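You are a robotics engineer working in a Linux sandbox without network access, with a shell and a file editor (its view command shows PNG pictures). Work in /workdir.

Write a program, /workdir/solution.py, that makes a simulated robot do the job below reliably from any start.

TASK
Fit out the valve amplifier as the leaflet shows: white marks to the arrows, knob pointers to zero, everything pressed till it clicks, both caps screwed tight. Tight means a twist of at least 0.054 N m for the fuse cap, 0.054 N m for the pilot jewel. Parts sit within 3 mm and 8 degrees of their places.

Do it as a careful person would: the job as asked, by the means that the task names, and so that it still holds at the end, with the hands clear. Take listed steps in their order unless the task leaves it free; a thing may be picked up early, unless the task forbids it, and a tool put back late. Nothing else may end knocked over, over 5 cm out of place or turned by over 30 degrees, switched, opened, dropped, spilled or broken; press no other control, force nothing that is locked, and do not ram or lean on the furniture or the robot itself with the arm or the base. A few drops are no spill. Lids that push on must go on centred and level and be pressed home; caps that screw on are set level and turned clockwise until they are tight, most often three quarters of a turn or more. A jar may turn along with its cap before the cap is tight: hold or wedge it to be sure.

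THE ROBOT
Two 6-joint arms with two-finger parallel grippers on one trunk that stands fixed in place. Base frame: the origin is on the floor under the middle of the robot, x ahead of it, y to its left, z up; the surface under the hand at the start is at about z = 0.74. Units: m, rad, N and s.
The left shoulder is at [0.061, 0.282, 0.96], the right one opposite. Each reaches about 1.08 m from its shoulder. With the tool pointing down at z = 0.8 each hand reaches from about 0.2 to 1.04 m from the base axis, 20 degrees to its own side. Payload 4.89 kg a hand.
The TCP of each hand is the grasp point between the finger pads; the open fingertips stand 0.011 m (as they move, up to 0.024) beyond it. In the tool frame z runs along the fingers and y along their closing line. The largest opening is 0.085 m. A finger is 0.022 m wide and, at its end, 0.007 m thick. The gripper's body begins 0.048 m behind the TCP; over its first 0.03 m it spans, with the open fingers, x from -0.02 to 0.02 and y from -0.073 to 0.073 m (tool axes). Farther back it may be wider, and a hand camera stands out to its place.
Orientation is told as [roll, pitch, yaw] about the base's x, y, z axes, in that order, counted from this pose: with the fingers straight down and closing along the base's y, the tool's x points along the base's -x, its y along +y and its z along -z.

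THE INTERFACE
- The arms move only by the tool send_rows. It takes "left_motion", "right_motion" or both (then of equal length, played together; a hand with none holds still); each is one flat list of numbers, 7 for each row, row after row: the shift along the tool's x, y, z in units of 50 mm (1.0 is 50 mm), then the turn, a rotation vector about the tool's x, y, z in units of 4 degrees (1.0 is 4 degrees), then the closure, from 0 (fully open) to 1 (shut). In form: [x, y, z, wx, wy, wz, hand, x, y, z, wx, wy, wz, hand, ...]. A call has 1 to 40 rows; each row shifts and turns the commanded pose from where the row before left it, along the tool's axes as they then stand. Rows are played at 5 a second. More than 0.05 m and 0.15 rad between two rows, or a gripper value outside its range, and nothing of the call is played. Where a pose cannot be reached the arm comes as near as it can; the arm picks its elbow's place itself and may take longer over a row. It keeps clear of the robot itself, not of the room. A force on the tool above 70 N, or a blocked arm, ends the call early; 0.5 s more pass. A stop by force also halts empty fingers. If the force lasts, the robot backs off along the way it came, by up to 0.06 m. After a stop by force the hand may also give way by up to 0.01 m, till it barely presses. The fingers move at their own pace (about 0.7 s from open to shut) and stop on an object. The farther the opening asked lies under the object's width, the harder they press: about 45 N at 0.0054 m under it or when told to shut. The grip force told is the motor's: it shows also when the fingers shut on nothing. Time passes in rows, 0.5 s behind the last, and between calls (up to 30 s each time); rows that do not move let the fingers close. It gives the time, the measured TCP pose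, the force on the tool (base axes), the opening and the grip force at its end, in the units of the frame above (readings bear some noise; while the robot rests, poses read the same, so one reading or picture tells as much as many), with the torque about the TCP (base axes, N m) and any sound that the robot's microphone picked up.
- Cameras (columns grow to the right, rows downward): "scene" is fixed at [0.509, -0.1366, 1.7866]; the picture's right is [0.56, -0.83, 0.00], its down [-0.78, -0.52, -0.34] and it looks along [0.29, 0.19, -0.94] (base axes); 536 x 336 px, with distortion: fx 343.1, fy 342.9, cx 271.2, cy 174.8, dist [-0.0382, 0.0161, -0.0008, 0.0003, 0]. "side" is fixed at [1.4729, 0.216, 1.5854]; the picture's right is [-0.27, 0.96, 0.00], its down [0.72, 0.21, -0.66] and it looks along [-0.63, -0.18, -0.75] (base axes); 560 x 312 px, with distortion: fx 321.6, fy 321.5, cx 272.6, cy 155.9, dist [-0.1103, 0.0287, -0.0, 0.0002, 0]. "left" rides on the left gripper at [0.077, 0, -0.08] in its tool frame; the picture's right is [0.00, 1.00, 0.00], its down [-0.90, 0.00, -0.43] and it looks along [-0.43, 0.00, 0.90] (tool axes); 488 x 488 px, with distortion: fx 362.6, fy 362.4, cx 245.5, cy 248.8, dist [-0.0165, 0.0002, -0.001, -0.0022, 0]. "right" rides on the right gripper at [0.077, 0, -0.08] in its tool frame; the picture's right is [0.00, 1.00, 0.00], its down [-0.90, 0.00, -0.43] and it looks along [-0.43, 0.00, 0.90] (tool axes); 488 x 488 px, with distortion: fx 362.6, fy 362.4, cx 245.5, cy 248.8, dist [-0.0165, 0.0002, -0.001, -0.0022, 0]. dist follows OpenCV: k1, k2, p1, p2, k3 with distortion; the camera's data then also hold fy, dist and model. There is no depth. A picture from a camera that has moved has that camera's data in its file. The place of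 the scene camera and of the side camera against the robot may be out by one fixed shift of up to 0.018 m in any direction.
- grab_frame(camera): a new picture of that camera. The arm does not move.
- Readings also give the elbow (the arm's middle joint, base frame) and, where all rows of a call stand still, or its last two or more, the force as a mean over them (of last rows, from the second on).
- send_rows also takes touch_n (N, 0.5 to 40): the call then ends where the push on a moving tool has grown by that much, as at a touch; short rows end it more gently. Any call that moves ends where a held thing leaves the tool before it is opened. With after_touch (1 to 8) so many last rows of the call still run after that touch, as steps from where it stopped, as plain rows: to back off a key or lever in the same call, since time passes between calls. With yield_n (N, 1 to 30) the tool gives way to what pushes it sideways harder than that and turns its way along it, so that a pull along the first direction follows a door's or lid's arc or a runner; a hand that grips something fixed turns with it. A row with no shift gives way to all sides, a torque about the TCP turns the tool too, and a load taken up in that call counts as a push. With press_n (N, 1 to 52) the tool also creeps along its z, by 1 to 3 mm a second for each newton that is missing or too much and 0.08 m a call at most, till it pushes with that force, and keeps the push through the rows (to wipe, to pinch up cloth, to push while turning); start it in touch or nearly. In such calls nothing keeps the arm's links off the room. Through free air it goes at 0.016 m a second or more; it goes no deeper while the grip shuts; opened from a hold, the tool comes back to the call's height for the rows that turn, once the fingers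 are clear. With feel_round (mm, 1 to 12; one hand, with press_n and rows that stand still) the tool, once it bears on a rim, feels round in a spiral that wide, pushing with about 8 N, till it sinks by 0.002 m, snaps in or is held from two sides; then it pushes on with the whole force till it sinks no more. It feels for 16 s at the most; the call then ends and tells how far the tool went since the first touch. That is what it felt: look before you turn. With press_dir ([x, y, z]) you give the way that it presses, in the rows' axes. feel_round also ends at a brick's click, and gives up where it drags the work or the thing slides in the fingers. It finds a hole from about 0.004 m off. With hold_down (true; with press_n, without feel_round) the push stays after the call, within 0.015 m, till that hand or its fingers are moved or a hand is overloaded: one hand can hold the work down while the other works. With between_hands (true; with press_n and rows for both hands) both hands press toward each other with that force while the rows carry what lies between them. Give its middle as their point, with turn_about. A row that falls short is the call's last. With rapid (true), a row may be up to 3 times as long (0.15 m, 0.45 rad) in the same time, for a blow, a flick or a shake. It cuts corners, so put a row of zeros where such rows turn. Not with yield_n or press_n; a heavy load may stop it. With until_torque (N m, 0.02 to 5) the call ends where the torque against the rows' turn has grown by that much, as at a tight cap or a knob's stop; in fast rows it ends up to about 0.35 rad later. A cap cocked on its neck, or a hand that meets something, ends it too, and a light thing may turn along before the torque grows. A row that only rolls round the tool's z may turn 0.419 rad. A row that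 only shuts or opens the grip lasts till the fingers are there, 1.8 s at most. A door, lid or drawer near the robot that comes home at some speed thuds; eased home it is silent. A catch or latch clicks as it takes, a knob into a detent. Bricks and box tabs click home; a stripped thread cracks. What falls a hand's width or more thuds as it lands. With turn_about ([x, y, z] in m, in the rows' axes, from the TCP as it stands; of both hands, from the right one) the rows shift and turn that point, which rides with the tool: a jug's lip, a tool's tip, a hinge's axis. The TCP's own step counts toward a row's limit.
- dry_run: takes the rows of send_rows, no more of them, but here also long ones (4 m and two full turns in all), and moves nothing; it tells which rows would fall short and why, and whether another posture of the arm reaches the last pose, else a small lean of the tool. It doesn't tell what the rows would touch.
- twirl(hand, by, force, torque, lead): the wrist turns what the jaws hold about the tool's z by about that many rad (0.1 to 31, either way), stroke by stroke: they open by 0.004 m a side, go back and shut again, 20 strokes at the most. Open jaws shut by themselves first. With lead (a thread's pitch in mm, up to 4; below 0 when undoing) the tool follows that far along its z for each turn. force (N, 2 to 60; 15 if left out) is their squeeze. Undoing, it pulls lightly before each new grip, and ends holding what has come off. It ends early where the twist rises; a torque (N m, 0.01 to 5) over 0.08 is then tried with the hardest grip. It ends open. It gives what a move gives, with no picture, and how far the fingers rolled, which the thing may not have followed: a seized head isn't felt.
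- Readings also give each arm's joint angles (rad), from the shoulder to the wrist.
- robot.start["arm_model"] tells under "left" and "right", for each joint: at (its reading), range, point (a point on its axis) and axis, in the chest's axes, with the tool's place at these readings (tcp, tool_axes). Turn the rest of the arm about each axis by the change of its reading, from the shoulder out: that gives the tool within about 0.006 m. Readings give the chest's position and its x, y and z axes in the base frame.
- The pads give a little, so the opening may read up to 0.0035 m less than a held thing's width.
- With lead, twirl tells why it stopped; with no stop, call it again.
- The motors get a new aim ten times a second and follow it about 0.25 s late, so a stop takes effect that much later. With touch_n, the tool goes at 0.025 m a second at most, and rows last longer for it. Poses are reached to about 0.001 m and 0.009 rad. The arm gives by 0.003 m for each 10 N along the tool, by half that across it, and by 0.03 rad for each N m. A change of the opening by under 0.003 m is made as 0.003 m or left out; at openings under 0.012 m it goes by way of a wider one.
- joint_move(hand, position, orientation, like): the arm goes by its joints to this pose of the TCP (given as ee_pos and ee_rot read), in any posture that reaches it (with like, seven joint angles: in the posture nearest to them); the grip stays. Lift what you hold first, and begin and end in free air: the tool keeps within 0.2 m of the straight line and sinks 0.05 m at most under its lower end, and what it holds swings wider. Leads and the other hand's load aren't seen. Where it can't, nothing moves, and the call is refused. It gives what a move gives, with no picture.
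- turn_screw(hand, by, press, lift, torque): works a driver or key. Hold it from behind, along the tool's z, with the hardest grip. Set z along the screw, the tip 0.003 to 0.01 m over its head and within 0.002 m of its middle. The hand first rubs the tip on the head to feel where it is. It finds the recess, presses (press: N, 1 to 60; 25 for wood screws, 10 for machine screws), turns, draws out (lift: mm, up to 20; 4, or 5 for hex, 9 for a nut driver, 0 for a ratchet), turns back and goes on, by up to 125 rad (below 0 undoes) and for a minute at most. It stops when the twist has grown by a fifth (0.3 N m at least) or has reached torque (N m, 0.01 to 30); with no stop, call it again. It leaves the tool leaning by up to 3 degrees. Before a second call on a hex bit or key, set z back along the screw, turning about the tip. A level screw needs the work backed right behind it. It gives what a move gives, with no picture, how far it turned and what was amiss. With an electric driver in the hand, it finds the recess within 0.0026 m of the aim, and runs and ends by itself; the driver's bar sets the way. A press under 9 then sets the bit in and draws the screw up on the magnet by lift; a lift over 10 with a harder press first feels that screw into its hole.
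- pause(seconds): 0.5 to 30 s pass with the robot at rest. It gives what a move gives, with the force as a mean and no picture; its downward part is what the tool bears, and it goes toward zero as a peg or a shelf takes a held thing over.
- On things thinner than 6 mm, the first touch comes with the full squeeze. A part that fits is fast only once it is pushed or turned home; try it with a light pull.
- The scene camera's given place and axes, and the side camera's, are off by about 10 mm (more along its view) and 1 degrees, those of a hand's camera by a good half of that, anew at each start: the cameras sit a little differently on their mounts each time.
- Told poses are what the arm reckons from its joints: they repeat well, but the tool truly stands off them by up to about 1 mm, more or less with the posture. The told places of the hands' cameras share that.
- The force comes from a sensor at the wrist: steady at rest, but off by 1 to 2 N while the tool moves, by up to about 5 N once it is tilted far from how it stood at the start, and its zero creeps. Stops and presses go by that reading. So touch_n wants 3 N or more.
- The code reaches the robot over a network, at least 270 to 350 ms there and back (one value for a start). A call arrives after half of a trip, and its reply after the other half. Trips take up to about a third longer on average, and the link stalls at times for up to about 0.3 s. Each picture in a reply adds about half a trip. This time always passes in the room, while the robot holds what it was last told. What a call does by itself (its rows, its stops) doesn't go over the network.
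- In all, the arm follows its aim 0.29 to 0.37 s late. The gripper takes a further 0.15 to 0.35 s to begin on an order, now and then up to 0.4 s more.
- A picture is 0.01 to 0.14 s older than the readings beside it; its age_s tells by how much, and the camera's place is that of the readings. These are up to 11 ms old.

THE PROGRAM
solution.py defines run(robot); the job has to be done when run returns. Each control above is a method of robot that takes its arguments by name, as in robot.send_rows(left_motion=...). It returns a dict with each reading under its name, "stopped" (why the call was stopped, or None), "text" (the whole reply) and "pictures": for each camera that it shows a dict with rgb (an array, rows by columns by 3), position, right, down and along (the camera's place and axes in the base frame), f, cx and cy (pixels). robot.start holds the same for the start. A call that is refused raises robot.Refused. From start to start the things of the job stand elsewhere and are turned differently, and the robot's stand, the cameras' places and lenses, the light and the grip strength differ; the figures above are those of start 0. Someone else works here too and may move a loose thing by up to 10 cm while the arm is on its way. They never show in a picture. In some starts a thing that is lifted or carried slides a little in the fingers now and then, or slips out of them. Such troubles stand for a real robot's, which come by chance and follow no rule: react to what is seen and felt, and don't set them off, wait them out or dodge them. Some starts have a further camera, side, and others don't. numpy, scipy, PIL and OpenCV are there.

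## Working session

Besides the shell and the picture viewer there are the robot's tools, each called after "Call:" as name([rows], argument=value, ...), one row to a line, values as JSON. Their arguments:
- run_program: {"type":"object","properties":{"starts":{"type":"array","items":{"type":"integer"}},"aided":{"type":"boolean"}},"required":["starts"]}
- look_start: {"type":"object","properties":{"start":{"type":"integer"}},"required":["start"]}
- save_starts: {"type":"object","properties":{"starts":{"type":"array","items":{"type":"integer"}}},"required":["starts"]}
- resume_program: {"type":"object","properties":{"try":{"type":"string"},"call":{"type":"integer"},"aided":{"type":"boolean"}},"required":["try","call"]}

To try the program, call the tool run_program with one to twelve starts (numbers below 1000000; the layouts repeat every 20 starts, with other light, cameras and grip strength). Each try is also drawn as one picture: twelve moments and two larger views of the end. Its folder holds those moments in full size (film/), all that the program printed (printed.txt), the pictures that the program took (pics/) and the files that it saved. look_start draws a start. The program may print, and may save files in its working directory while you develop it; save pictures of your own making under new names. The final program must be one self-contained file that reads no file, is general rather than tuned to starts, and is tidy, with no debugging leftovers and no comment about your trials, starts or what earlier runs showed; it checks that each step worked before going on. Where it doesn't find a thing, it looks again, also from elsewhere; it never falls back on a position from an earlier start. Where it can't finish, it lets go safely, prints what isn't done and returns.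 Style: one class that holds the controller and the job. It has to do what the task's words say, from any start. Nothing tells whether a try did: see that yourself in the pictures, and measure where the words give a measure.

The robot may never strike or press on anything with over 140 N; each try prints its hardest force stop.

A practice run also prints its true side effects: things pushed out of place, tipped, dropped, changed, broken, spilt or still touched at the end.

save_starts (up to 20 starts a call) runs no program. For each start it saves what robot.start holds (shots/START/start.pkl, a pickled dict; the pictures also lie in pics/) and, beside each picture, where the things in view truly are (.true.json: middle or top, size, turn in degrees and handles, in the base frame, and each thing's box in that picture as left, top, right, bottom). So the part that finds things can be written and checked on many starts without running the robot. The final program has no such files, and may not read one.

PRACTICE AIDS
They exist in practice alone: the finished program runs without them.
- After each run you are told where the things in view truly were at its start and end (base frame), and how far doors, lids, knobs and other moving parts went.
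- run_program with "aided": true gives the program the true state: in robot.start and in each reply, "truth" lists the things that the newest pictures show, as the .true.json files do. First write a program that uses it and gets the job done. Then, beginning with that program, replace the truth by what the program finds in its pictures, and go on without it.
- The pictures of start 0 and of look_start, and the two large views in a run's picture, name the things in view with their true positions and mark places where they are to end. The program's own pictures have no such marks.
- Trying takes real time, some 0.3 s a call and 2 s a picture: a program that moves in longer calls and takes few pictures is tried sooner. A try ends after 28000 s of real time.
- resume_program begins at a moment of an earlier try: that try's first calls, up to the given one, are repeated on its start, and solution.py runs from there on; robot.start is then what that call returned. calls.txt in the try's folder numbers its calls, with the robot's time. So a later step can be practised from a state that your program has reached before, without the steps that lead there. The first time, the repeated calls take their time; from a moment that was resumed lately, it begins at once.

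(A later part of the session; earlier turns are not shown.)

```bash
cd /workdir && sed -n 900,1200p solution.py
```

```text
                self.park()
            self.hand = hand
            self.aim, self.opening = self.pose(), self.width()

    # ------------------------------------------------------------ looking

    def look(self):
        picture = self.robot.grab_frame(camera=self.hand)["pictures"][self.hand]
        sight = self.sight.get(self.hand)
        view = remounted(make_view(picture, sight.gain), sight.mount) if sight else make_view(picture)
        hide_fingers(view, *self.pose(), self.width())
        return view

    def rough_chassis(self):
        """Guesses at the amplifier's pose: from the fixed cameras, then from the hand's, high over the table."""
        level, yaws = TABLE + 58, np.arange(-90, 91, 6.0)
        for camera in ("scene", "side"):
            if camera in self.robot.start["pictures"]:
                view = make_view(self.robot.grab_frame(camera=camera)["pictures"][camera])
                yield match_chassis(view, (780, 0, level), 260, yaws)[1]
        for y in (0, 150, -150):
            self.move(*self.within_reach(np.array([740, y, TABLE + 350]), 0))
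            yield match_chassis(self.look(), (800, y, level), 160, yaws)[1]

    def find_amplifier(self):
        """Find the amplifier, and from its sockets and dials how this hand's camera sits."""
        side = HANDS[self.hand]
        for rough in self.rough_chassis():
            self.move(*self.within_reach(on_panel(rough, (-70, 20 * side, 230)), 0))
            views = [self.look()]
            score, chassis = match_chassis(views[0], rough[:3], 70, rough[3] + np.arange(-8, 9, 2.0))
            if score < 0.35:
                continue
            for x, y, yaw, lean in CALIBRATION_POSES:
                pose = on_panel(chassis, (x, y * side, 122 - lean * 0.7)), tool_axes(yaw * side, lean)
                if self.reaches(*pose):
                    self.move(*pose)
                    views.append(self.look())
            chassis, mount, agreeing = calibrate(views, chassis)
            if agreeing >= 6 * max(len(views), 4):
                gain = white_balance([remounted(view, mount) for view in views], chassis)
                self.sight[self.hand] = Record(chassis=chassis, mount=mount, gain=gain)
                return
        raise RuntimeError("the amplifier was not found")

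    def follow_amplifier(self):
        """See whether the board has been pushed; if so, all that stands on it has gone along."""
        views = self.look_round(on_panel(self.chassis, (-40, 0, 0)), 260)
        chassis, _, agreeing = calibrate(views, self.chassis)
        yaw = chassis[3] - self.chassis[3]
        rotation = turn(UP, yaw)
        shift = (chassis[:3] - rotation @ self.chassis[:3]) * (1, 1, 0)
        if agreeing >= 12 and np.linalg.norm((chassis - self.chassis) * (1, 1, 0, 3)) > 2:
            for sight in self.sight.values():
                sight.chassis = np.r_[rotation @ sight.chassis[:3] + shift, sight.chassis[3] + yaw]
            for parts in (self.loose, self.fitted, self.stands):
                parts[:] = [carried(part, rotation, shift) for part in parts]

    def area(self, x, y):
        return on_panel(self.sight["right"].chassis, (x, y, 30 - PANEL_HEIGHT))

    def survey(self):
        """Look over this hand's half of the table; gives what may be parts that stand there."""
        middle, side = (self.area(x, y * HANDS[self.hand]) for x, y in AREAS)
        self.earlier += self.look_round(middle, 300)
        views, leads = self.look_round(side, 300), []
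        self.earlier += views
        for kind, way in HANDLING.items():
            guess = Record(kind=kind, foot=np.r_[side[:2], self.board + way.level], axis=UP, sunk=way.sunk, mark=None)
            count = 16 if way.sunk else 3 + sum(step[0] == kind for step in STEPS)
            leads += [self.with_mark(part, views) for part in search_part([guess], views, (210, 140), count)]
        return leads

    def take_stock(self, leads):
        """Note the parts and their racks; a doubtful lead gets a closer look first."""
        for part in sorted(leads, key=lambda part: -part.score):
            if part.score > 0.07 and part.kind in self.missing() \
                    and self.gap(np.array([(*(part.foot + 20 * UP), 0)])) > 0.7 * extent(part.kind)[2]:
                if part.score < 0.2:
                    self.use(self.hand_for(part.foot))
                    views = self.look_round(middle_of(part), 180)
                    part = self.with_mark(fit_part(part, views, 1.5 * np.eye(3)), views) if views else part
                if part.score > 0.17:
                    self.loose.append(part)
                    self.stands.append(moved(part))
        for stand in self.stands:
            for view in self.earlier:
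                hide_part(view, stand)
            way = HANDLING[stand.kind]
            x, y, _ = (stand.foot - self.chassis[:3]) @ turn(UP, self.chassis[3])
            if half := 22 if way.level else 14 if way.sunk else 0:
                self.racks.append((x - half, x + half, y - 35, y + 35, way.level + way.sunk - PANEL_HEIGHT))

    def with_mark(self, part, views):
        return moved(part, mark=read_mark(part, views) if part.kind in MARKS else None)

    def missing(self):
        """The kinds of which not all parts are accounted for."""
        return list(Counter(step[0] for step in STEPS) - Counter(part.kind for part in self.loose + self.fitted))

    def forget(self, part):
        self.loose = [other for other in self.loose if other is not part]
        self.trail = middle_of(part)

    def look_round(self, point, distance):
        """Views of the point from all sides that the hand can get to."""
        views = []
        for yaw, leans in ((0, (25, 35)), *[(yaw, (0, 15, 30)) for yaw in (60, 120, 0, -60, -120)]):
            poses = [(point - axes @ (CAMERA_AT + (distance + further) * CAMERA_LOOKS), axes)
                     for lean in leans for axes in [turn([0, 1, 0], -lean) @ tool_axes(yaw)] for further in (0, 40, 80)]
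            for pose in poses:
                if self.gap(self.balls(*pose, FULL_OPENING)) > 15 and self.reaches(*pose):
                    self.travel(*pose)
                    if self.opening < FULL_OPENING:
                        self.set_opening(FULL_OPENING)
                    views.append(self.look())
                    break
        return views

    def hide_known(self, views, seat):
        """Strike the known parts out of the views; those that have gone from their places are forgotten."""
        for part in self.loose + self.fitted:
            facing = [view for view in views if sample(view.free, project(view, middle_of(part)[None]))[0] > 0.5]
            fit = fit_part(part, facing, np.eye(3)) if len(facing) > 2 else None
            if fit and fit.score < 0.09 and not part.sunk and any(part is other for other in self.loose):
                self.loose = [other for other in self.loose if other is not part]
            elif np.linalg.norm((part.foot - seat.foot)[:2]) > 10:
                for view in views:
                    hide_part(view, fit if fit and fit.score > 0.09 else part)

    def locate(self, kind, views, point, reach, count):
        """The likeliest poses of a part that may lie any way within `reach` of the point."""
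        _, high, radius = extent(kind)
        spreads = np.array([(1, 1, 1), (1, 1, 1), (1, 1, 0.1), (1, 1, 0.1), (0.05, 0.05, 1)])
        axes = unit(self.random.normal(size=(count, 3)) * spreads[np.arange(count) % len(spreads)])
        middles = point + np.multiply(reach, self.random.uniform(-1, 1, (count, 3)))
        for batch in np.array_split(middles, 40):
            beside, above = self.blocks(batch)
            batch[:, 2] -= np.where(beside < 0, above, np.inf).min(1)
        resting = abs(axes[:, 2]) * high / 2 + np.hypot(*axes.T[:2]) * radius
        middles[:, 2] += resting + self.random.uniform(-14, 18, count)

        def possible(poses):
            room = self.gap(np.c_[poses[:, :3], np.zeros(len(poses))][:, None])
            return (room > 0.6 * radius - 3) & (room < high / 2 + 15)

        return search_fallen(kind, np.hstack([middles, axes]), views, possible)

    def examine(self, part, seat):
        """A close look at a part from all sides: its best pose, upright if that fits about as well."""
        views = self.look_round(middle_of(part), 200)
        if len(views) < 2:
            return moved(part, score=0)
        self.hide_known(views, seat)
        fits = [fit_freely(part, views), *self.locate(part.kind, views, middle_of(part), 30, 60000)]
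        best = max(fits, key=lambda fit: fit.score)
        if abs(best.axis[2]) > 0.85:
            half = extent(part.kind)[1] / 2
            straight = [fit_part(moved(best, foot=middle_of(best) - half * axis, axis=axis), views, 2 * np.eye(3))
                        for axis in (UP, -UP)]
            best = max(zip((1, 1.2, 1.12), [best] + straight), key=lambda pair: pair[0] * pair[1].score)[1]
        if part.kind == "fuse" and best.axis @ (-1, 0, 3) < 0:   # its ends are alike: the handier one is its top
            best = moved(best, foot=2 * middle_of(best) - best.foot, axis=-best.axis)
        return self.with_mark(best, views)

    def search(self, point, seat):
        """Look round the point for all missing parts, however they lie."""
        self.use(self.hand_for(point))
        views = self.look_round(point, 300)
        self.hide_known(views, seat)
        compared = [view for view in views if discount(view, self.earlier)]
        views, enough = (compared, 0.14) if len(compared) > 1 else (views, 0.22)
        for view in views if len(compared) < 2 else ():
            hide(view, on_panel(self.chassis, list(product(CHASSIS[:2], CHASSIS[2:], (0, -PANEL_HEIGHT)))))
        for kind in self.missing() if len(views) > 1 else ():
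            leads = self.locate(kind, views, point, (240, 150, 0), 500000)
            leads += [fit_part(moved(place, kind=kind), views, np.diag([1, 1, 3]))
                      for place in self.stands + [seat] if place.kind == kind]
            leads, found = sorted(leads, key=lambda lead: -lead.score), []
            for lead in leads:
                new = all(np.linalg.norm(middle_of(lead) - middle_of(other)) > 25 for other in found + self.loose)
                if new and lead.score > 0.7 * enough and len(found) < 3 and all(other.score < 0.2 for other in found):
                    part = self.examine(lead, seat)
                    found.append(moved(part, score=np.sqrt(part.score * fit_freely(part, views, 0.5).score)))
            best = max(found, key=lambda part: part.score, default=None)
            if best and best.score > enough:
                self.loose.append(best)
                for view in views:
                    hide_part(view, best)

    def find(self, seat):
        """The nearest loose part for this seat. Missing parts are sought first, from where one was last."""
        if self.trail is not None:
            for areas in (AREAS, FURTHER_AREAS):
                points = [self.area(x, y * side) for x, y in areas for side in (1, -1)]
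                for point in sorted(points, key=lambda point: np.linalg.norm(point - self.trail)):
                    if self.missing():
                        self.search(point, seat)
            self.trail = None
        parts = [part for part in self.loose if part.kind == seat.kind]
        if not parts:
            raise LookupError(f"no {seat.kind} was found")
        return min(parts, key=lambda part: np.linalg.norm(part.foot - seat.foot))

    def hand_for(self, place):
        return "left" if place[1] > self.chassis[1] else "right"

    # ------------------------------------------------------------ taking a part

    def in_hand(self):
        position, axes = self.pose()
        return carried(self.held, axes, position)

    def holding_at(self, place):
        """The tool's pose that has the held part like `place`, its mark included."""
        rotation = turn(swing(place.tool @ self.held.axis, place.axis), 1) @ place.tool
        if self.held.mark is not None and place.mark is not None:
            rotation = turn(UP, bearing(place.mark) - bearing(rotation @ self.held.mark)) @ rotation
        return place.foot - rotation @ self.held.foot, rotation

    def plan_fitting(self, part, seat):
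        """A grip on an upright part with which it can go straight into its seat, or None."""
        way = HANDLING[part.kind]
        if part.axis[2] < 0.995 or (part.mark is None) != (seat.mark is None):
            return None
        change = 0 if part.mark is None else wrap(bearing(seat.mark) - bearing(part.mark))
        options = []
        for lean in way.lean + np.array([0, 5, 10, 20]):
            for yaw in np.arange(-130, 131, 10):
                end_yaw = 0 if part.mark is None else wrap(yaw + change)
                ends = [(part.foot + way.grip * UP, tool_axes(yaw, lean)),
                        (seat.foot + way.grip * UP, tool_axes(end_yaw, lean))]
                room = min(self.gap(self.balls(*ends[0], way.width + 14), part),
                           self.gap(self.balls(*ends[1], way.width + 8), part) + 3)
                if room > 0 and abs(end_yaw) <= 50:
                    options.append((2 * lean + abs(end_yaw) + 0.3 * abs(yaw) + 15 * max(2.5 - room, 0), ends))
        for _, ends in sorted(options, key=lambda option: option[0]):
            if self.reaches_all(ends, 55):
                return Record(position=ends[0][0], axes=ends[0][1], width=way.width, opening=way.width + 14,
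                              place=moved(seat, tool=ends[1][1]))
        return None

    def resting_places(self, part):
        """Where the part could be put by: the nearest free places to stand it, and the nearest to lay it."""
        way, (_, high, radius) = HANDLING[part.kind], extent(part.kind)
        spots = [on_panel(self.chassis, (-155, y, -PANEL_HEIGHT)) for y in range(-350, 351, 50) if y]
        holes = [stand.foot for stand in self.stands
                 if HANDLING[stand.kind].level == way.level and (way.level or stand.kind == part.kind)]

        def free(places, room):
            places = [place for place in places
                      if all(distance_to(other, place + 10 * UP) > room for other in self.loose if other is not part)]
            return sorted(places, key=lambda place: np.linalg.norm(place - part.foot))[:4]

        standing = free(holes, radius) if way.level or way.sunk else free(spots, 50)
        beside = [spot for spot in spots if not standing or self.hand_for(spot) == self.hand_for(standing[0])]
        lying = [(spot + radius * UP - high / 2 * axis, axis)
                 for spot in free(beside, 70)[:2] for axis in heading((125, -125))]
        return [(foot, UP) for foot in standing] + lying

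    def free_grips(self, part):
        """Grips on the part for which the hand has room; the fingertips may just touch what it lies on."""
        batches = []
        for _ in range(150):
            grips = random_grips(part, 500, self.random)
            room = self.gap(placed(hand_balls(grips.opening), grips.position + 2 * UP, grips.axes))
            grips.cost -= 15 * room.clip(None, 3.5)
            batches.append(vars(pick(grips, room > 0)))
        return Record(**{name: np.concatenate([batch[name] for batch in batches]) for name in batches[0]})

    def plan_moving(self, part, seat, moves):
        """A grip, and a place where it leaves the part handier for fitting; None if there are none.

        The more `moves` the part has had, the more it is worth to stand it up rather than lay it down.
        """
        grips, places, count = self.free_grips(part), np.array(self.resting_places(part)), 100000
        if not len(grips.cost) or not len(places):
            return None
        grips = pick(grips, self.random.integers(len(grips.cost), size=count))
        feet, axes = places[self.random.integers(len(places), size=count)].transpose(1, 0, 2)
        flat = axes[:, 2] < 0.5
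        tip = self.random.choice((90, -90), count) * flat
        yaw = np.where(flat, wrap(bearing(axes.T) + 90 - tip), self.random.uniform(-140, 140, count))
        lean = wrap(bearing(-(part.axis @ grips.axes).T[::-2]) - tip)
        tools = tool_axes(yaw, lean)
        turns = tools @ grips.axes.transpose(0, 2, 1)
        positions = feet + np.einsum("nij,nj->ni", turns, grips.position - part.foot)
        distances = np.linalg.norm(feet - part.foot, axis=1)
        costs = grips.cost + (170 + 300 * moves) * flat + lean ** 2 / 80 + 0.1 * (abs(yaw) + distances)
        if seat.mark is not None:
            hidden = UP if abs(part.axis[2]) < 0.7 else seat.mark
            marks = turns @ (-hidden if part.mark is None else part.mark)
            costs += 0.6 * np.where(flat, 0, abs(wrap(bearing(marks.T) - bearing(seat.mark))))
        order = np.flatnonzero(abs(lean) < 60)
        for batch in np.array_split(order[np.argsort(costs[order])], 150):
            room = self.gap(placed(hand_balls(grips.width[batch] + 8), positions[batch] + 2 * UP, tools[batch]), part)
            ranks = np.argsort(costs[batch] - 6 * room.clip(None, 6))
            for k in batch[ranks[room[ranks] > 0]][:8]:
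                ends = (grips.position[k], grips.axes[k]), (positions[k], tools[k])
                way_in = grips.position[k] + np.outer(range(15, 120, 15), way_out(grips.axes[k]))
                clear = self.gap(placed(hand_balls(grips.opening[k]), way_in, grips.axes[k])).min() > 0
```

```bash
cd /workdir && sed -n 1200,1500p solution.py
```

```text
                clear = self.gap(placed(hand_balls(grips.opening[k]), way_in, grips.axes[k])).min() > 0
                if clear and self.reaches_all(ends, 60):
                    sunk = HANDLING[part.kind].sunk * (not flat[k])
                    place = moved(part, foot=feet[k], axis=axes[k], mark=None, sunk=sunk, tool=tools[k])
                    return moved(pick(grips, k), place=place)
        return None

    def check(self, part, slack):
        """An upright part as the hand's camera now shows it; one view tells too little of a lying one."""
        if part.axis[2] < 0.995:
            return part
        views = [self.look()]
        fit = self.with_mark(fit_part(part, views, np.diag([slack, slack, 0.3])), views)
        if fit.score < 0.08 or np.linalg.norm(fit.foot - part.foot) > 3 * slack:
            self.forget(part)
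            raise RuntimeError(f"the {part.kind} is no longer where it was")
        return moved(fit, mark=part.mark if fit.mark is None else fit.mark)

    def approach(self, position):
        """Go there unless the hand bears on something first; tells how far short it has stayed."""
        free = self.reading("wrist_force")
        for _ in range(10 if self.slide(position, pace=10, touch_n=6) else 0):
            rest = position - self.aim[0]
            if np.linalg.norm(rest) > 1 and np.linalg.norm(self.reading("wrist_force") - free) < 4:
                self.slide(self.aim[0] + 1.5 * unit(rest))
        return np.linalg.norm(position - self.pose()[0])

    def take(self, part, plan):
        """Grip a part as planned and lift it, with a look from over it and one with the fingers round it."""
        top = max(part.foot[2], part.foot[2] + extent(part.kind)[1] * part.axis[2])
        above = max(top + 32 - plan.position[2], 35) * way_out(plan.axes)
        self.set_opening(plan.opening)
        self.travel(plan.position + above, plan.axes)
        seen = self.check(part, 2.5)
        position = plan.position + seen.foot - part.foot
        vars(part).update(foot=seen.foot, mark=seen.mark)
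        self.move(position + above)
        if self.approach(position) > 3.5:
            self.forget(part)
            raise RuntimeError(f"the fingers met something on their way to the {part.kind}")
        self.check(part, 1.5)
        self.forget(part)
        self.set_opening(0)
        if not -4 < self.width() - plan.width < 7:
            raise RuntimeError(f"the fingers did not close on the {part.kind}")
        position, axes = self.pose()
        self.home = moved(part, tool=axes)
        self.held = moved(carried(part, axes.T, -position @ axes), sunk=-99, width=self.width())
        self.held.foot[1] = 0
        self.rise(25)

    def drag(self, part):
        """Press the shut fingers on a part that can't be gripped and draw it into the open; gives its likely pose."""
        self.forget(part)
        radius, options = extent(part.kind)[2], []
        slants = (0, -9), (0, 0), (0, 9), (20, 11), (35, 11), (50, 11)
        for way in heading(np.arange(0, 360, 30)):
            ahead = part_balls(part) + np.pad(np.outer((10, 30, 60), way) + 12 * UP, ((0, 0), (0, 1)))[:, None]
            room = self.gap(ahead).sum() - 5 * way[0]
            for yaw, (lean, aside) in product(range(-120, 121, 15), slants):
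                axes = tool_axes(yaw, lean)
                start = middle_of(part) + radius * (UP - 0.3 * way) - axes @ (aside, 0, FINGERTIP)
                path = start + np.array([0 * way, 15 * way, 30 * way, 25 * UP]) - 2 * UP
                if (clear := min(self.gap(placed(hand_balls(0), path, axes)).min(), 4)) > -1:
                    cost = 0.1 * lean - room - 6 * clear - 3 * abs(way @ axes[:, 0]) + self.random.normal(scale=2)
                    options.append((cost, start, axes, way))
        for _, start, axes, way in sorted(options, key=lambda option: option[0]):
            if self.reaches_all([(start, axes)], 60):
                self.set_opening(0)
                self.travel(start + 25 * UP, axes)
                self.slide(start - 4 * UP, pace=2.5, touch_n=3)
                self.slide(self.aim[0] - 2 * UP)
                self.slide(self.aim[0] + 30 * way, pace=4, touch_n=8)
                self.rise(30)
                return moved(part, foot=part.foot + 20 * way)
        raise RuntimeError(f"the {part.kind} lies where the hand can't get at it")

    def inspect(self):
        """See how the part sits in the fingers; it counts as slid or tilted only where that fits clearly better."""
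        position, axes = self.pose()
        views = [self.look()]
        part = self.in_hand()
        sight = unit(middle_of(part) - views[0].origin)
        sideways, across = axes[:, 1], np.cross(axes[:, 1], sight)
        fits = [fit_part(part, views, [0.4 * across, 0.3 * sideways]),
                fit_part(part, views, [2 * way_out(axes), 0.7 * across, 0.3 * sideways])]
        if MARKS.get(part.kind) is STRIPE:
            tilted = fit_part(part, views, [2 * across, 1.5 * sideways, 1.5 * sight], 3 * crosswise(part.axis))
            if np.linalg.norm(swing(part.axis, tilted.axis)) > 3:
                fits.append(tilted)
        fit = self.with_mark(reduce(lambda plain, bold: bold if bold.score > 1.3 * plain.score else plain, fits), views)
        if fit.score > 0.05:
            fit.mark = part.mark if fit.mark is None else fit.mark
            self.held = carried(fit, axes.T, -position @ axes)

    def release(self):
        """Take the push off, open the fingers and draw them up over the part; gives the part as it was left."""
        self.press(1, rows=4)
        part, self.held = self.in_hand(), None
        self.trail = middle_of(part)
        self.set_opening(part.width + 8)
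        self.rise(max(part.foot[2] + extent(part.kind)[1] * part.axis[2] + 32 - self.aim[0][2], 30))
        return part

    # ------------------------------------------------------------ fitting a part

    def hover(self, place):
        """Bring the held part just over its place, looking until it hangs true."""
        lifts = np.arange(place.sunk + 7, 120)
        column = np.array([[(*(place.foot + lift * UP), 0)] for lift in lifts])
        lift = lifts[np.argmax(self.gap(column) > 6)] - extent(place.kind)[0]
        over = moved(place, foot=place.foot + lift * UP)
        self.travel(*self.holding_at(over))
        for _ in range(3):
            self.inspect()
            position, axes = self.holding_at(over)
            change = np.linalg.norm(position - self.aim[0]) + angle_between(axes, self.aim[1]) / 2
            self.move(position, axes)
            if change < 2.5:
                break

    def height_over(self, place):
        return self.in_hand().foot[2] - place.foot[2]

    def lower(self, place):
        """Lower the held part until it touches."""
        self.slide(self.aim[0] - (self.height_over(place) + 3) * UP, pace=2.5, touch_n=3)

    def set_down(self, place):
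        """Put the held part by, feeling for the hole if it rests on the rim; gives the part as it was left."""
        for _ in range(3):
            self.hover(place)
            self.lower(place)
            if self.height_over(place) > 4 and place.axis[2] > 0.995:
                self.press(6, feel_round=4)
                self.lower(place)
            if self.height_over(place) < 4 or place.axis[2] < 0.995:
                break
            self.rise(15)
        return moved(self.release(), sunk=place.sunk)

    def insert(self, seat):
        """Press the held part home: till it clicks or, the fuse, down to the holder's floor."""
        kind = seat.kind

        def home():
            return self.clicked or kind == "fuse" and self.height_over(seat) < 2.5

        for reach in (3, 3, 4, 4):
            self.hover(seat)
            self.clicked = False
            self.lower(seat)
            if self.height_over(seat) > 4.5:
                self.press(HANDLING[kind].push, feel_round=reach)
            for more in (0, 4, 7):
                if not home() and self.height_over(seat) < 9:
                    self.press(HANDLING[kind].push + more)
            if home():
                self.release()
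                return
            self.press(1, rows=4)
            self.rise(15)
        raise RuntimeError(f"the {kind} would not go home")

    def screw_on(self, seat):
        """Set the held cap on its thread and turn it until it is tight."""
        for _ in range(4):
            self.hover(seat)
            self.lower(seat)
            self.press(HANDLING[seat.kind].push, feel_round=2)
            if self.height_over(seat) < 6.5:
                break
            self.rise(15)
        else:
            raise RuntimeError(f"the {seat.kind} would not sit on its thread")
        self.press(3, rows=4)
        self.held, middle = None, self.aim[0]
        for _ in range(24):
            stroke = np.radians(attitude(self.aim[1])[2] - self.chassis[3] + STROKE)
            self.note(self.robot.twirl(hand=self.hand, by=float(stroke), force=15, torque=0.07, lead=1.5))
            self.aim, self.opening = self.pose(), self.width()
            back = np.r_[middle[:2], self.aim[0][2]], tool_axes(self.chassis[3] + STROKE)
            if self.reply["stopped"] and self.tighten(*back):
                self.rise(35)
                return
            self.move(*back)
        raise RuntimeError(f"the {seat.kind} would not tighten")

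    def twist(self):
        """The mean torque on the hand about the vertical, in N m."""
        self.note(self.robot.pause(seconds=1))
        return self.reading("torque")[2]

    def tighten(self, position, axes):
        """Turn the cap between the fingers on, a little at a time; tells whether it bore the twist."""
        self.move(position, axes)
        free, opening = self.twist(), self.opening
        self.set_opening(0)
        for _ in range(20):
            self.slide(self.aim[0], turn(UP, -4) @ self.aim[1], turn_pace=1)
            if tight := self.twist() - free > 2 * TIGHT:
                break
        self.set_opening(opening)
        return tight

    def confirm(self, seat):
        """See that the part stands in its seat with its mark the right way; if not, it counts as loose."""
        views = [self.look()]
        part = self.with_mark(fit_part(seat, views, np.diag([0.7, 0.7, 0.3]), crosswise(UP)), views)
        if part.score < 0.05:
            raise RuntimeError(f"the {seat.kind} is not in its seat")
        if part.mark is not None and abs(wrap(bearing(part.mark) - bearing(seat.mark))) > 4.5:
            self.loose.append(part)
            raise RuntimeError(f"the mark of the {seat.kind} points the wrong way")
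        return part

    def fit(self, kind, place, height):
        """One step of the leaflet. A part that lies awkwardly is first put by in a handier way."""
        def seat():
            mark = heading(self.chassis[3] + (ZERO if "knob" in kind else ARROW)) if kind in MARKS else None
            return Record(kind=kind, foot=on_panel(self.chassis, (*place, height)), axis=UP, sunk=0, mark=mark)

        for moves in range(6):
            part = self.find(seat())
            self.use(self.hand_for(middle_of(part)))
            if plan := self.plan_fitting(part, seat()):
                self.take(part, plan)
                (self.screw_on if kind in CAPS else self.insert)(plan.place)
                self.fitted.append(self.confirm(seat()))
                return
            if not (plan := self.plan_moving(part, seat(), moves)) and abs(part.foot[1] - self.chassis[1]) < 250:
                self.use("left" if self.hand == "right" else "right")
                plan = self.plan_moving(part, seat(), moves)
            if plan:
                self.take(part, plan)
                part = self.examine(self.set_down(plan.place), seat())
            else:
                self.use(self.hand_for(middle_of(part)))
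                part = self.examine(self.drag(part), seat())
            if part.score > 0.17:
                self.loose.append(part)
        raise RuntimeError(f"no grip on the {kind} would do")

    def let_go(self):
        """Put back what is held or, failing that, put it down where it is; then draw the hand clear."""
        self.aim = self.pose()
        try:
            if self.held:
                self.set_down(moved(self.home, mark=None))
        except RuntimeError as setback:
            print(f"Setback: {setback}.")
        if self.held:
            self.slide(self.aim[0] - 200 * UP, pace=4, touch_n=4)
            self.release()
        self.set_opening(max(self.opening, self.width() + 8))
        self.slide(self.aim[0] + 40 * UP, pace=15)

    def persist(self, step):
        """Do a step, and try it afresh after each setback."""
        for setbacks in range(8):
            try:
                if setbacks:
                    self.let_go()
                    self.follow_amplifier()
                return self.fit(*step)
            except RuntimeError as setback:
                print(f"Setback: {setback}.")
        raise RuntimeError("too many setbacks")

    def work(self):
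        try:
            for hand in HANDS:
                self.use(hand)
            leads = []
            for hand in ("right", "left"):
                self.use(hand)
                self.find_amplifier()
                leads += self.survey()
            self.take_stock(leads)
            self.trail = self.chassis[:3]
            for step in STEPS:
                self.persist(step)
            print("The amplifier is fitted out.")
        except Exception as reason:
            print(f"Stopped: {reason}. Not fitted:", ", ".join(step[0] for step in STEPS[len(self.fitted):]))
        for action in (self.let_go, self.park):
            try:
                action()
            except (RuntimeError, self.robot.Refused) as reason:
                print(f"The hand could not be drawn clear: {reason}.")


def run(robot):
    Fitter(robot).work()
```

Call:
run_program(starts=[508,509,510,511,512,513,514,515], aided=false)

```text
start 508: the program ran to its end; ended at 1297 s after 624 calls; force stops 0; side effects: none; picture: runs/029_start508/film.png
truly, at the start (base frame, m): mains fuse middle [0.758, 0.335, 0.765], turned -90.0 degrees; rectifier valve middle [0.925, 0.405, 0.802], turned -75.0 degrees; power valve middle [0.925, 0.265, 0.802], turned -75.0 degrees; power valve middle [0.925, 0.335, 0.802], turned -89.0 degrees; can capacitor middle [0.84, 0.265, 0.787], turned -101.0 degrees; can capacitor middle [0.84, 0.405, 0.787], turned -112.0 degrees; input transformer middle [0.84, 0.335, 0.78], turned -96.0 degrees; preamp valve middle [0.925, -0.225, 0.791], turned -95.0 degrees; preamp valve middle [0.925, -0.295, 0.791], turned -113.0 degrees; preamp valve middle [0.925, -0.365, 0.791], turned -113.0 degrees; valve shield middle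 [0.84, -0.225, 0.791], turned -90.0 degrees; valve shield middle [0.84, -0.295, 0.791], turned -90.0 degrees; valve shield middle [0.84, -0.365, 0.791], turned -90.0 degrees; pilot bulb middle [0.758, 0.265, 0.763], turned -90.0 degrees; fuse cap middle [0.69, 0.37, 0.762], turned -90.0 degrees; pilot jewel middle [0.69, 0.3, 0.764], turned -90.0 degrees
truly, at the end (base frame, m): rectifier valve middle [0.916, 0.075, 0.849], turned -88.0 degrees; power valve middle [0.916, -0.05, 0.849], turned -91.0 degrees; power valve middle [0.917, 0.012, 0.849], turned -90.0 degrees; can capacitor middle [0.837, 0.11, 0.834], turned -90.0 degrees; can capacitor middle [0.837, 0.17, 0.834], turned -90.0 degrees; input transformer middle [0.837, -0.13, 0.827], turned -89.0 degrees; preamp valve middle [0.837, 0.05, 0.837], turned -88.0 degrees; preamp valve middle [0.837, -0.01, 0.837], turned -89.0 degrees; preamp valve middle [0.837, -0.07, 0.837], turned -88.0 degrees; valve shield middle [0.837, 0.05, 0.84], turned -90.0 degrees; valve shield middle [0.837, -0.01, 0.84], turned -90.0 degrees; valve shield middle [0.837, -0.07, 0.84], turned -90.0 degrees; fuse cap middle [0.769, 0.17, 0.821], turned -104.0 degrees; pilot jewel middle [0.769, 0.12, 0.817], turned -89.0 degrees; red pointer knob middle [0.769, 0.06, 0.81], turned -90.0 degrees; cream pointer knob middle [0.769, 0.0, 0.81], turned -91.0 degrees
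The amplifier is fitted out.

start 509: the program ran to its end; ended at 1241 s after 616 calls; force stops 0; side effects: none; picture: runs/029_start509/film.png
truly, at the start (base frame, m): mains fuse middle [0.758, 0.335, 0.765], turned -90.0 degrees; rectifier valve middle [0.925, 0.405, 0.802], turned -75.0 degrees; power valve middle [0.925, 0.265, 0.802], turned -75.0 degrees; power valve middle [0.925, 0.335, 0.802], turned -89.0 degrees; can capacitor middle [0.84, 0.265, 0.787], turned -101.0 degrees; can capacitor middle [0.84, 0.405, 0.787], turned -112.0 degrees; input transformer middle [0.84, 0.335, 0.78], turned -96.0 degrees; preamp valve middle [0.925, -0.225, 0.791], turned -95.0 degrees; preamp valve middle [0.925, -0.295, 0.791], turned -113.0 degrees; preamp valve middle [0.925, -0.365, 0.791], turned -113.0 degrees; valve shield middle [0.84, -0.225, 0.791], turned -90.0 degrees; valve shield middle [0.84, -0.295, 0.791], turned -90.0 degrees; valve shield middle [0.84, -0.365, 0.791], turned -90.0 degrees; pilot bulb middle [0.758, 0.265, 0.763], turned -90.0 degrees; fuse cap middle [0.69, 0.37, 0.762], turned -90.0 degrees; pilot jewel middle [0.69, 0.3, 0.764], turned -90.0 degrees
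truly, at the end (base frame, m): rectifier valve middle [0.917, 0.075, 0.848], turned -91.0 degrees; power valve middle [0.916, -0.05, 0.848], turned -91.0 degrees; power valve middle [0.917, 0.012, 0.848], turned -91.0 degrees; can capacitor middle [0.837, 0.11, 0.833], turned -93.0 degrees; can capacitor middle [0.836, 0.17, 0.833], turned -91.0 degrees; input transformer middle [0.837, -0.13, 0.827], turned -92.0 degrees; preamp valve middle [0.837, 0.05, 0.837], turned -89.0 degrees; preamp valve middle [0.837, -0.01, 0.837], turned -89.0 degrees; preamp valve middle [0.837, -0.07, 0.837], turned -89.0 degrees; valve shield middle [0.837, 0.05, 0.84], turned -90.0 degrees; valve shield middle [0.837, -0.01, 0.84], turned -89.0 degrees; valve shield middle [0.837, -0.07, 0.84], turned -91.0 degrees; fuse cap middle [0.769, 0.17, 0.821], turned -105.0 degrees; pilot jewel middle [0.769, 0.12, 0.817], turned -104.0 degrees; red pointer knob middle [0.769, 0.06, 0.81], turned -90.0 degrees; cream pointer knob middle [0.769, 0.0, 0.81], turned -90.0 degrees
The amplifier is fitted out.

start 510: the program ran to its end; ended at 1348 s after 663 calls; force stops 0; side effects: none; picture: runs/029_start510/film.png
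truly, at the start (base frame, m): mains fuse middle [0.758, 0.335, 0.765], turned -90.0 degrees; rectifier valve middle [0.925, 0.405, 0.802], turned -75.0 degrees; power valve middle [0.925, 0.265, 0.802], turned -75.0 degrees; power valve middle [0.925, 0.335, 0.802], turned -89.0 degrees; can capacitor middle [0.84, 0.265, 0.787], turned -101.0 degrees; can capacitor middle [0.84, 0.405, 0.787], turned -112.0 degrees; input transformer middle [0.84, 0.335, 0.78], turned -96.0 degrees; preamp valve middle [0.925, -0.225, 0.791], turned -95.0 degrees; preamp valve middle [0.925, -0.295, 0.791], turned -113.0 degrees; preamp valve middle [0.925, -0.365, 0.791], turned -113.0 degrees; valve shield middle [0.84, -0.225, 0.791], turned -90.0 degrees; valve shield middle [0.84, -0.295, 0.791], turned -90.0 degrees; valve shield middle [0.84, -0.365, 0.791], turned -90.0 degrees; pilot bulb middle [0.758, 0.265, 0.763], turned -90.0 degrees; fuse cap middle [0.69, 0.37, 0.762], turned -90.0 degrees; pilot jewel middle [0.69, 0.3, 0.764], turned -90.0 degrees
truly, at the end (base frame, m): rectifier valve middle [0.918, 0.075, 0.849], turned -90.0 degrees; power valve middle [0.917, -0.05, 0.848], turned -90.0 degrees; power valve middle [0.917, 0.012, 0.848], turned -91.0 degrees; can capacitor middle [0.838, 0.11, 0.834], turned -90.0 degrees; can capacitor middle [0.837, 0.17, 0.833], turned -92.0 degrees; input transformer middle [0.837, -0.13, 0.827], turned -90.0 degrees; preamp valve middle [0.838, 0.05, 0.837], turned -89.0 degrees; preamp valve middle [0.837, -0.01, 0.837], turned -89.0 degrees; preamp valve middle [0.839, -0.07, 0.838], turned -91.0 degrees; valve shield middle [0.837, 0.05, 0.84], turned -93.0 degrees; valve shield middle [0.837, -0.01, 0.84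], turned -90.0 degrees; valve shield middle [0.837, -0.07, 0.84], turned -90.0 degrees; fuse cap middle [0.769, 0.17, 0.821], turned -89.0 degrees; pilot jewel middle [0.769, 0.12, 0.817], turned -96.0 degrees; red pointer knob middle [0.769, 0.06, 0.81], turned -90.0 degrees; cream pointer knob middle [0.769, 0.0, 0.81], turned -90.0 degrees
Setback: the jewel is no longer where it was.
The amplifier is fitted out.

start 511: the program ran to its end; ended at 1600 s after 744 calls; force stops 0; side effects: none; picture: runs/029_start511/film.png
truly, at the start (base frame, m): mains fuse middle [0.758, 0.335, 0.765], turned -90.0 degrees; rectifier valve middle [0.925, 0.405, 0.802], turned -75.0 degrees; power valve middle [0.925, 0.265, 0.802], turned -75.0 degrees; power valve middle [0.925, 0.335, 0.802], turned -89.0 degrees; can capacitor middle [0.84, 0.265, 0.787], turned -101.0 degrees; can capacitor middle [0.84, 0.405, 0.787], turned -112.0 degrees; input transformer middle [0.84, 0.335, 0.78], turned -96.0 degrees; preamp valve middle [0.925, -0.225, 0.791], turned -95.0 degrees; preamp valve middle [0.925, -0.295, 0.791], turned -113.0 degrees; preamp valve middle [0.925, -0.365, 0.791], turned -113.0 degrees; valve shield middle [0.84, -0.225, 0.791], turned -90.0 degrees; valve shield middle [0.84, -0.295, 0.791], turned -90.0 degrees; valve shield middle [0.84, -0.365, 0.791], turned -90.0 degrees; pilot bulb middle [0.758, 0.265, 0.763], turned -90.0 degrees; fuse cap middle [0.69, 0.37, 0.762], turned -90.0 degrees; pilot jewel middle [0.69, 0.3, 0.764], turned -90.0 degrees
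truly, at the end (base frame, m): rectifier valve middle [0.916, 0.075, 0.848], turned -89.0 degrees; power valve middle [0.918, -0.05, 0.848], turned -89.0 degrees; power valve middle [0.917, 0.012, 0.848], turned -91.0 degrees; can capacitor middle [0.837, 0.11, 0.833], turned -91.0 degrees; can capacitor middle [0.837, 0.17, 0.833], turned -88.0 degrees; input transformer middle [0.837, -0.13, 0.827], turned -90.0 degrees; preamp valve middle [0.837, 0.05, 0.837], turned -89.0 degrees; preamp valve middle [0.837, -0.01, 0.837], turned -90.0 degrees; preamp valve middle [0.838, -0.07, 0.837], turned -89.0 degrees; valve shield middle [0.837, 0.05, 0.84], turned -90.0 degrees; valve shield middle [0.837, -0.01, 0.84], turned -90.0 degrees; valve shield middle [0.837, -0.07, 0.84], turned -61.0 degrees; fuse cap middle [0.769, 0.17, 0.821], turned -90.0 degrees; pilot jewel middle [0.769, 0.12, 0.817], turned -105.0 degrees; red pointer knob middle [0.769, 0.06, 0.81], turned -90.0 degrees; cream pointer knob middle [0.769, 0.0, 0.81], turned -90.0 degrees
Setback: the shield slipped out of the fingers.
Setback: the cream knob is no longer where it was.
The amplifier is fitted out.

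start 512: the program ran to its end; ended at 1402 s after 663 calls; force stops 0; side effects: none; picture: runs/029_start512/film.png
truly, at the start (base frame, m): mains fuse middle [0.758, 0.335, 0.765], turned -90.0 degrees; rectifier valve middle [0.925, 0.405, 0.802], turned -75.0 degrees; power valve middle [0.925, 0.265, 0.802], turned -75.0 degrees; power valve middle [0.925, 0.335, 0.802], turned -89.0 degrees; can capacitor middle [0.84, 0.265, 0.787], turned -101.0 degrees; can capacitor middle [0.84, 0.405, 0.787], turned -112.0 degrees; input transformer middle [0.84, 0.335, 0.78], turned -96.0 degrees; preamp valve middle [0.925, -0.225, 0.791], turned -95.0 degrees; preamp valve middle [0.925, -0.295, 0.791], turned -113.0 degrees; preamp valve middle [0.925, -0.365, 0.791], turned -113.0 degrees; valve shield middle [0.84, -0.225, 0.791], turned -90.0 degrees; valve shield middle [0.84, -0.295, 0.791], turned -90.0 degrees; valve shield middle [0.84, -0.365, 0.791], turned -90.0 degrees; pilot bulb middle [0.758, 0.265, 0.763], turned -90.0 degrees; fuse cap middle [0.69, 0.37, 0.762], turned -90.0 degrees; pilot jewel middle [0.69, 0.3, 0.764], turned -90.0 degrees
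truly, at the end (base frame, m): rectifier valve middle [0.917, 0.075, 0.848], turned -91.0 degrees; power valve middle [0.918, -0.05, 0.848], turned -90.0 degrees; power valve middle [0.917, 0.012, 0.848], turned -91.0 degrees; can capacitor middle [0.838, 0.11, 0.834], turned -90.0 degrees; can capacitor middle [0.837, 0.17, 0.833], turned -90.0 degrees; input transformer middle [0.837, -0.13, 0.827], turned -90.0 degrees; preamp valve middle [0.838, 0.05, 0.837], turned -91.0 degrees; preamp valve middle [0.837, -0.01, 0.837], turned -90.0 degrees; preamp valve middle [0.838, -0.07, 0.837], turned -90.0 degrees; valve shield middle [0.837, 0.05, 0.84], turned -90.0 degrees; valve shield middle [0.837, -0.01, 0.84], turned -90.0 degrees; valve shield middle [0.837, -0.07, 0.84], turned -92.0 degrees; fuse cap middle [0.769, 0.17, 0.821], turned -90.0 degrees; pilot jewel middle [0.769, 0.12, 0.817], turned -89.0 degrees; red pointer knob middle [0.769, 0.06, 0.81], turned -90.0 degrees; cream pointer knob middle [0.769, 0.0, 0.81], turned -90.0 degrees
Setback: the jewel is no longer where it was.
The amplifier is fitted out.

start 513: the program ran to its end; ended at 1498 s after 758 calls; force stops 0; side effects: none; picture: runs/029_start513/film.png
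truly, at the start (base frame, m): rectifier valve middle [0.925, 0.405, 0.802], turned -75.0 degrees; power valve middle [0.925, 0.265, 0.802], turned -75.0 degrees; power valve middle [0.925, 0.335, 0.802], turned -89.0 degrees; can capacitor middle [0.84, 0.265, 0.787], turned -101.0 degrees; can capacitor middle [0.84, 0.405, 0.787], turned -112.0 degrees; input transformer middle [0.84, 0.335, 0.78], turned -96.0 degrees; preamp valve middle [0.925, -0.225, 0.791], turned -95.0 degrees; preamp valve middle [0.925, -0.295, 0.791], turned -113.0 degrees; preamp valve middle [0.925, -0.365, 0.791], turned -113.0 degrees; valve shield middle [0.84, -0.225, 0.791], turned -90.0 degrees; valve shield middle [0.84, -0.295, 0.791], turned -90.0 degrees; valve shield middle [0.84, -0.365, 0.791], turned -90.0 degrees; pilot bulb middle [0.758, 0.265, 0.763], turned -90.0 degrees; fuse cap middle [0.69, 0.37, 0.762], turned -90.0 degrees; pilot jewel middle [0.69, 0.3, 0.764], turned -90.0 degrees; red pointer knob middle [0.76, -0.365, 0.759], turned -65.0 degrees
truly, at the end (base frame, m): rectifier valve middle [0.917, 0.075, 0.849], turned -90.0 degrees; power valve middle [0.917, -0.05, 0.849], turned -90.0 degrees; power valve middle [0.917, 0.012, 0.848], turned -91.0 degrees; can capacitor middle [0.837, 0.11, 0.833], turned -89.0 degrees; can capacitor middle [0.837, 0.17, 0.833], turned -90.0 degrees; input transformer middle [0.837, -0.13, 0.827], turned -91.0 degrees; preamp valve middle [0.836, 0.05, 0.838], turned -87.0 degrees; preamp valve middle [0.837, -0.01, 0.837], turned -90.0 degrees; preamp valve middle [0.837, -0.07, 0.837], turned -90.0 degrees; valve shield middle [0.837, 0.05, 0.84], turned -90.0 degrees; valve shield middle [0.837, -0.01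, 0.84], turned -90.0 degrees; valve shield middle [0.837, -0.07, 0.84], turned -90.0 degrees; fuse cap middle [0.769, 0.17, 0.821], turned -89.0 degrees; pilot jewel middle [0.769, 0.12, 0.817], turned -90.0 degrees; red pointer knob middle [0.769, 0.06, 0.81], turned -91.0 degrees; cream pointer knob middle [0.769, 0.0, 0.81], turned -91.0 degrees
Setback: the mark of the power valve points the wrong way.
Setback: the can slipped out of the fingers.
Setback: the black knob is no longer where it was.
The amplifier is fitted out.

start 514: the program ran to its end; ended at 1308 s after 648 calls; force stops 0; side effects: none; picture: runs/029_start514/film.png
truly, at the start (base frame, m): mains fuse middle [0.758, 0.335, 0.765], turned -90.0 degrees; rectifier valve middle [0.925, 0.405, 0.802], turned -75.0 degrees; power valve middle [0.925, 0.265, 0.802], turned -75.0 degrees; power valve middle [0.925, 0.335, 0.802], turned -89.0 degrees; can capacitor middle [0.84, 0.265, 0.787], turned -101.0 degrees; can capacitor middle [0.84, 0.405, 0.787], turned -112.0 degrees; input transformer middle [0.84, 0.335, 0.78], turned -96.0 degrees; preamp valve middle [0.925, -0.225, 0.791], turned -95.0 degrees; preamp valve middle [0.925, -0.295, 0.791], turned -113.0 degrees; preamp valve middle [0.925, -0.365, 0.791], turned -113.0 degrees; valve shield middle [0.84, -0.225, 0.791], turned -90.0 degrees; valve shield middle [0.84, -0.295, 0.791], turned -90.0 degrees; valve shield middle [0.84, -0.365, 0.791], turned -90.0 degrees; pilot bulb middle [0.758, 0.265, 0.763], turned -90.0 degrees; fuse cap middle [0.69, 0.37, 0.762], turned -90.0 degrees; pilot jewel middle [0.69, 0.3, 0.764], turned -90.0 degrees
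truly, at the end (base frame, m): rectifier valve middle [0.917, 0.075, 0.848], turned -91.0 degrees; power valve middle [0.917, -0.05, 0.848], turned -90.0 degrees; power valve middle [0.918, 0.012, 0.849], turned -88.0 degrees; can capacitor middle [0.837, 0.11, 0.833], turned -89.0 degrees; can capacitor middle [0.837, 0.17, 0.833], turned -90.0 degrees; input transformer middle [0.837, -0.13, 0.827], turned -88.0 degrees; preamp valve middle [0.838, 0.05, 0.837], turned -90.0 degrees; preamp valve middle [0.838, -0.01, 0.837], turned -90.0 degrees; preamp valve middle [0.836, -0.07, 0.837], turned -89.0 degrees; valve shield middle [0.837, 0.05, 0.84], turned -90.0 degrees; valve shield middle [0.837, -0.01, 0.84], turned -90.0 degrees; valve shield middle [0.837, -0.07, 0.84], turned -91.0 degrees; fuse cap middle [0.769, 0.17, 0.821], turned -90.0 degrees; pilot jewel middle [0.769, 0.12, 0.817], turned -89.0 degrees; red pointer knob middle [0.769, 0.06, 0.81], turned -90.0 degrees; cream pointer knob middle [0.769, 0.0, 0.81], turned -89.0 degrees
The amplifier is fitted out.

start 515: the program ran to its end; ended at 1223 s after 608 calls; force stops 0; side effects: none; picture: runs/029_start515/film.png
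truly, at the start (base frame, m): rectifier valve middle [0.925, 0.405, 0.802], turned -75.0 degrees; power valve middle [0.925, 0.265, 0.802], turned -75.0 degrees; power valve middle [0.925, 0.335, 0.802], turned -89.0 degrees; can capacitor middle [0.84, 0.265, 0.787], turned -101.0 degrees; can capacitor middle [0.84, 0.405, 0.787], turned -112.0 degrees; input transformer middle [0.84, 0.335, 0.78], turned -96.0 degrees; preamp valve middle [0.925, -0.225, 0.791], turned -95.0 degrees; preamp valve middle [0.925, -0.295, 0.791], turned -113.0 degrees; preamp valve middle [0.925, -0.365, 0.791], turned -113.0 degrees; valve shield middle [0.84, -0.225, 0.791], turned -90.0 degrees; valve shield middle [0.84, -0.295, 0.791], turned -90.0 degrees; valve shield middle [0.84, -0.365, 0.791], turned -90.0 degrees; fuse cap middle [0.69, 0.37, 0.762], turned -90.0 degrees; pilot jewel middle [0.69, 0.3, 0.764], turned -90.0 degrees; red pointer knob middle [0.76, -0.365, 0.759], turned -65.0 degrees; cream pointer knob middle [0.76, -0.225, 0.759], turned -82.0 degrees
truly, at the end (base frame, m): rectifier valve middle [0.917, 0.075, 0.848], turned -91.0 degrees; power valve middle [0.917, -0.05, 0.848], turned -91.0 degrees; power valve middle [0.917, 0.012, 0.848], turned -90.0 degrees; can capacitor middle [0.838, 0.11, 0.834], turned -90.0 degrees; can capacitor middle [0.837, 0.17, 0.833], turned -90.0 degrees; input transformer middle [0.837, -0.13, 0.827], turned -92.0 degrees; preamp valve middle [0.837, 0.05, 0.837], turned -88.0 degrees; preamp valve middle [0.837, -0.01, 0.837], turned -89.0 degrees; preamp valve middle [0.837, -0.07, 0.837], turned -89.0 degrees; valve shield middle [0.837, 0.05, 0.84], turned -90.0 degrees; valve shield middle [0.837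, -0.01, 0.84], turned -90.0 degrees; valve shield middle [0.837, -0.07, 0.84], turned -90.0 degrees; fuse cap middle [0.769, 0.17, 0.821], turned -90.0 degrees; pilot jewel middle [0.769, 0.12, 0.817], turned -90.0 degrees; red pointer knob middle [0.769, 0.06, 0.81], turned -90.0 degrees; cream pointer knob middle [0.769, 0.0, 0.81], turned -91.0 degrees
The amplifier is fitted out.
```

```bash
cd /workdir && OMP_NUM_THREADS=1 python fin.py 029 508 509 510 511 512 513 514 515; ls shots | head -50; ls runs/029_start508
```

```text
508 cream knob 149 (n=130) black knob 148 (n=172)
509 cream knob 149 (n=122) black knob 149 (n=153)
510 cream knob 150 (n=110) black knob 149 (n=117)
511 cream knob 150 (n=121) black knob 149 (n=136)
512 cream knob 150 (n=125) black knob 149 (n=174)
513 cream knob 149 (n=137) black knob 149 (n=209)
514 cream knob 149 (n=135) black knob 149 (n=204)
515 cream knob 150 (n=120) black knob 150 (n=168)
0
1
10
11
12
13
14
15
16
17
18
19
2
3
4
5
6
7
8
9
calls.txt
film
film.png
pics
printed.txt
solution.py
```

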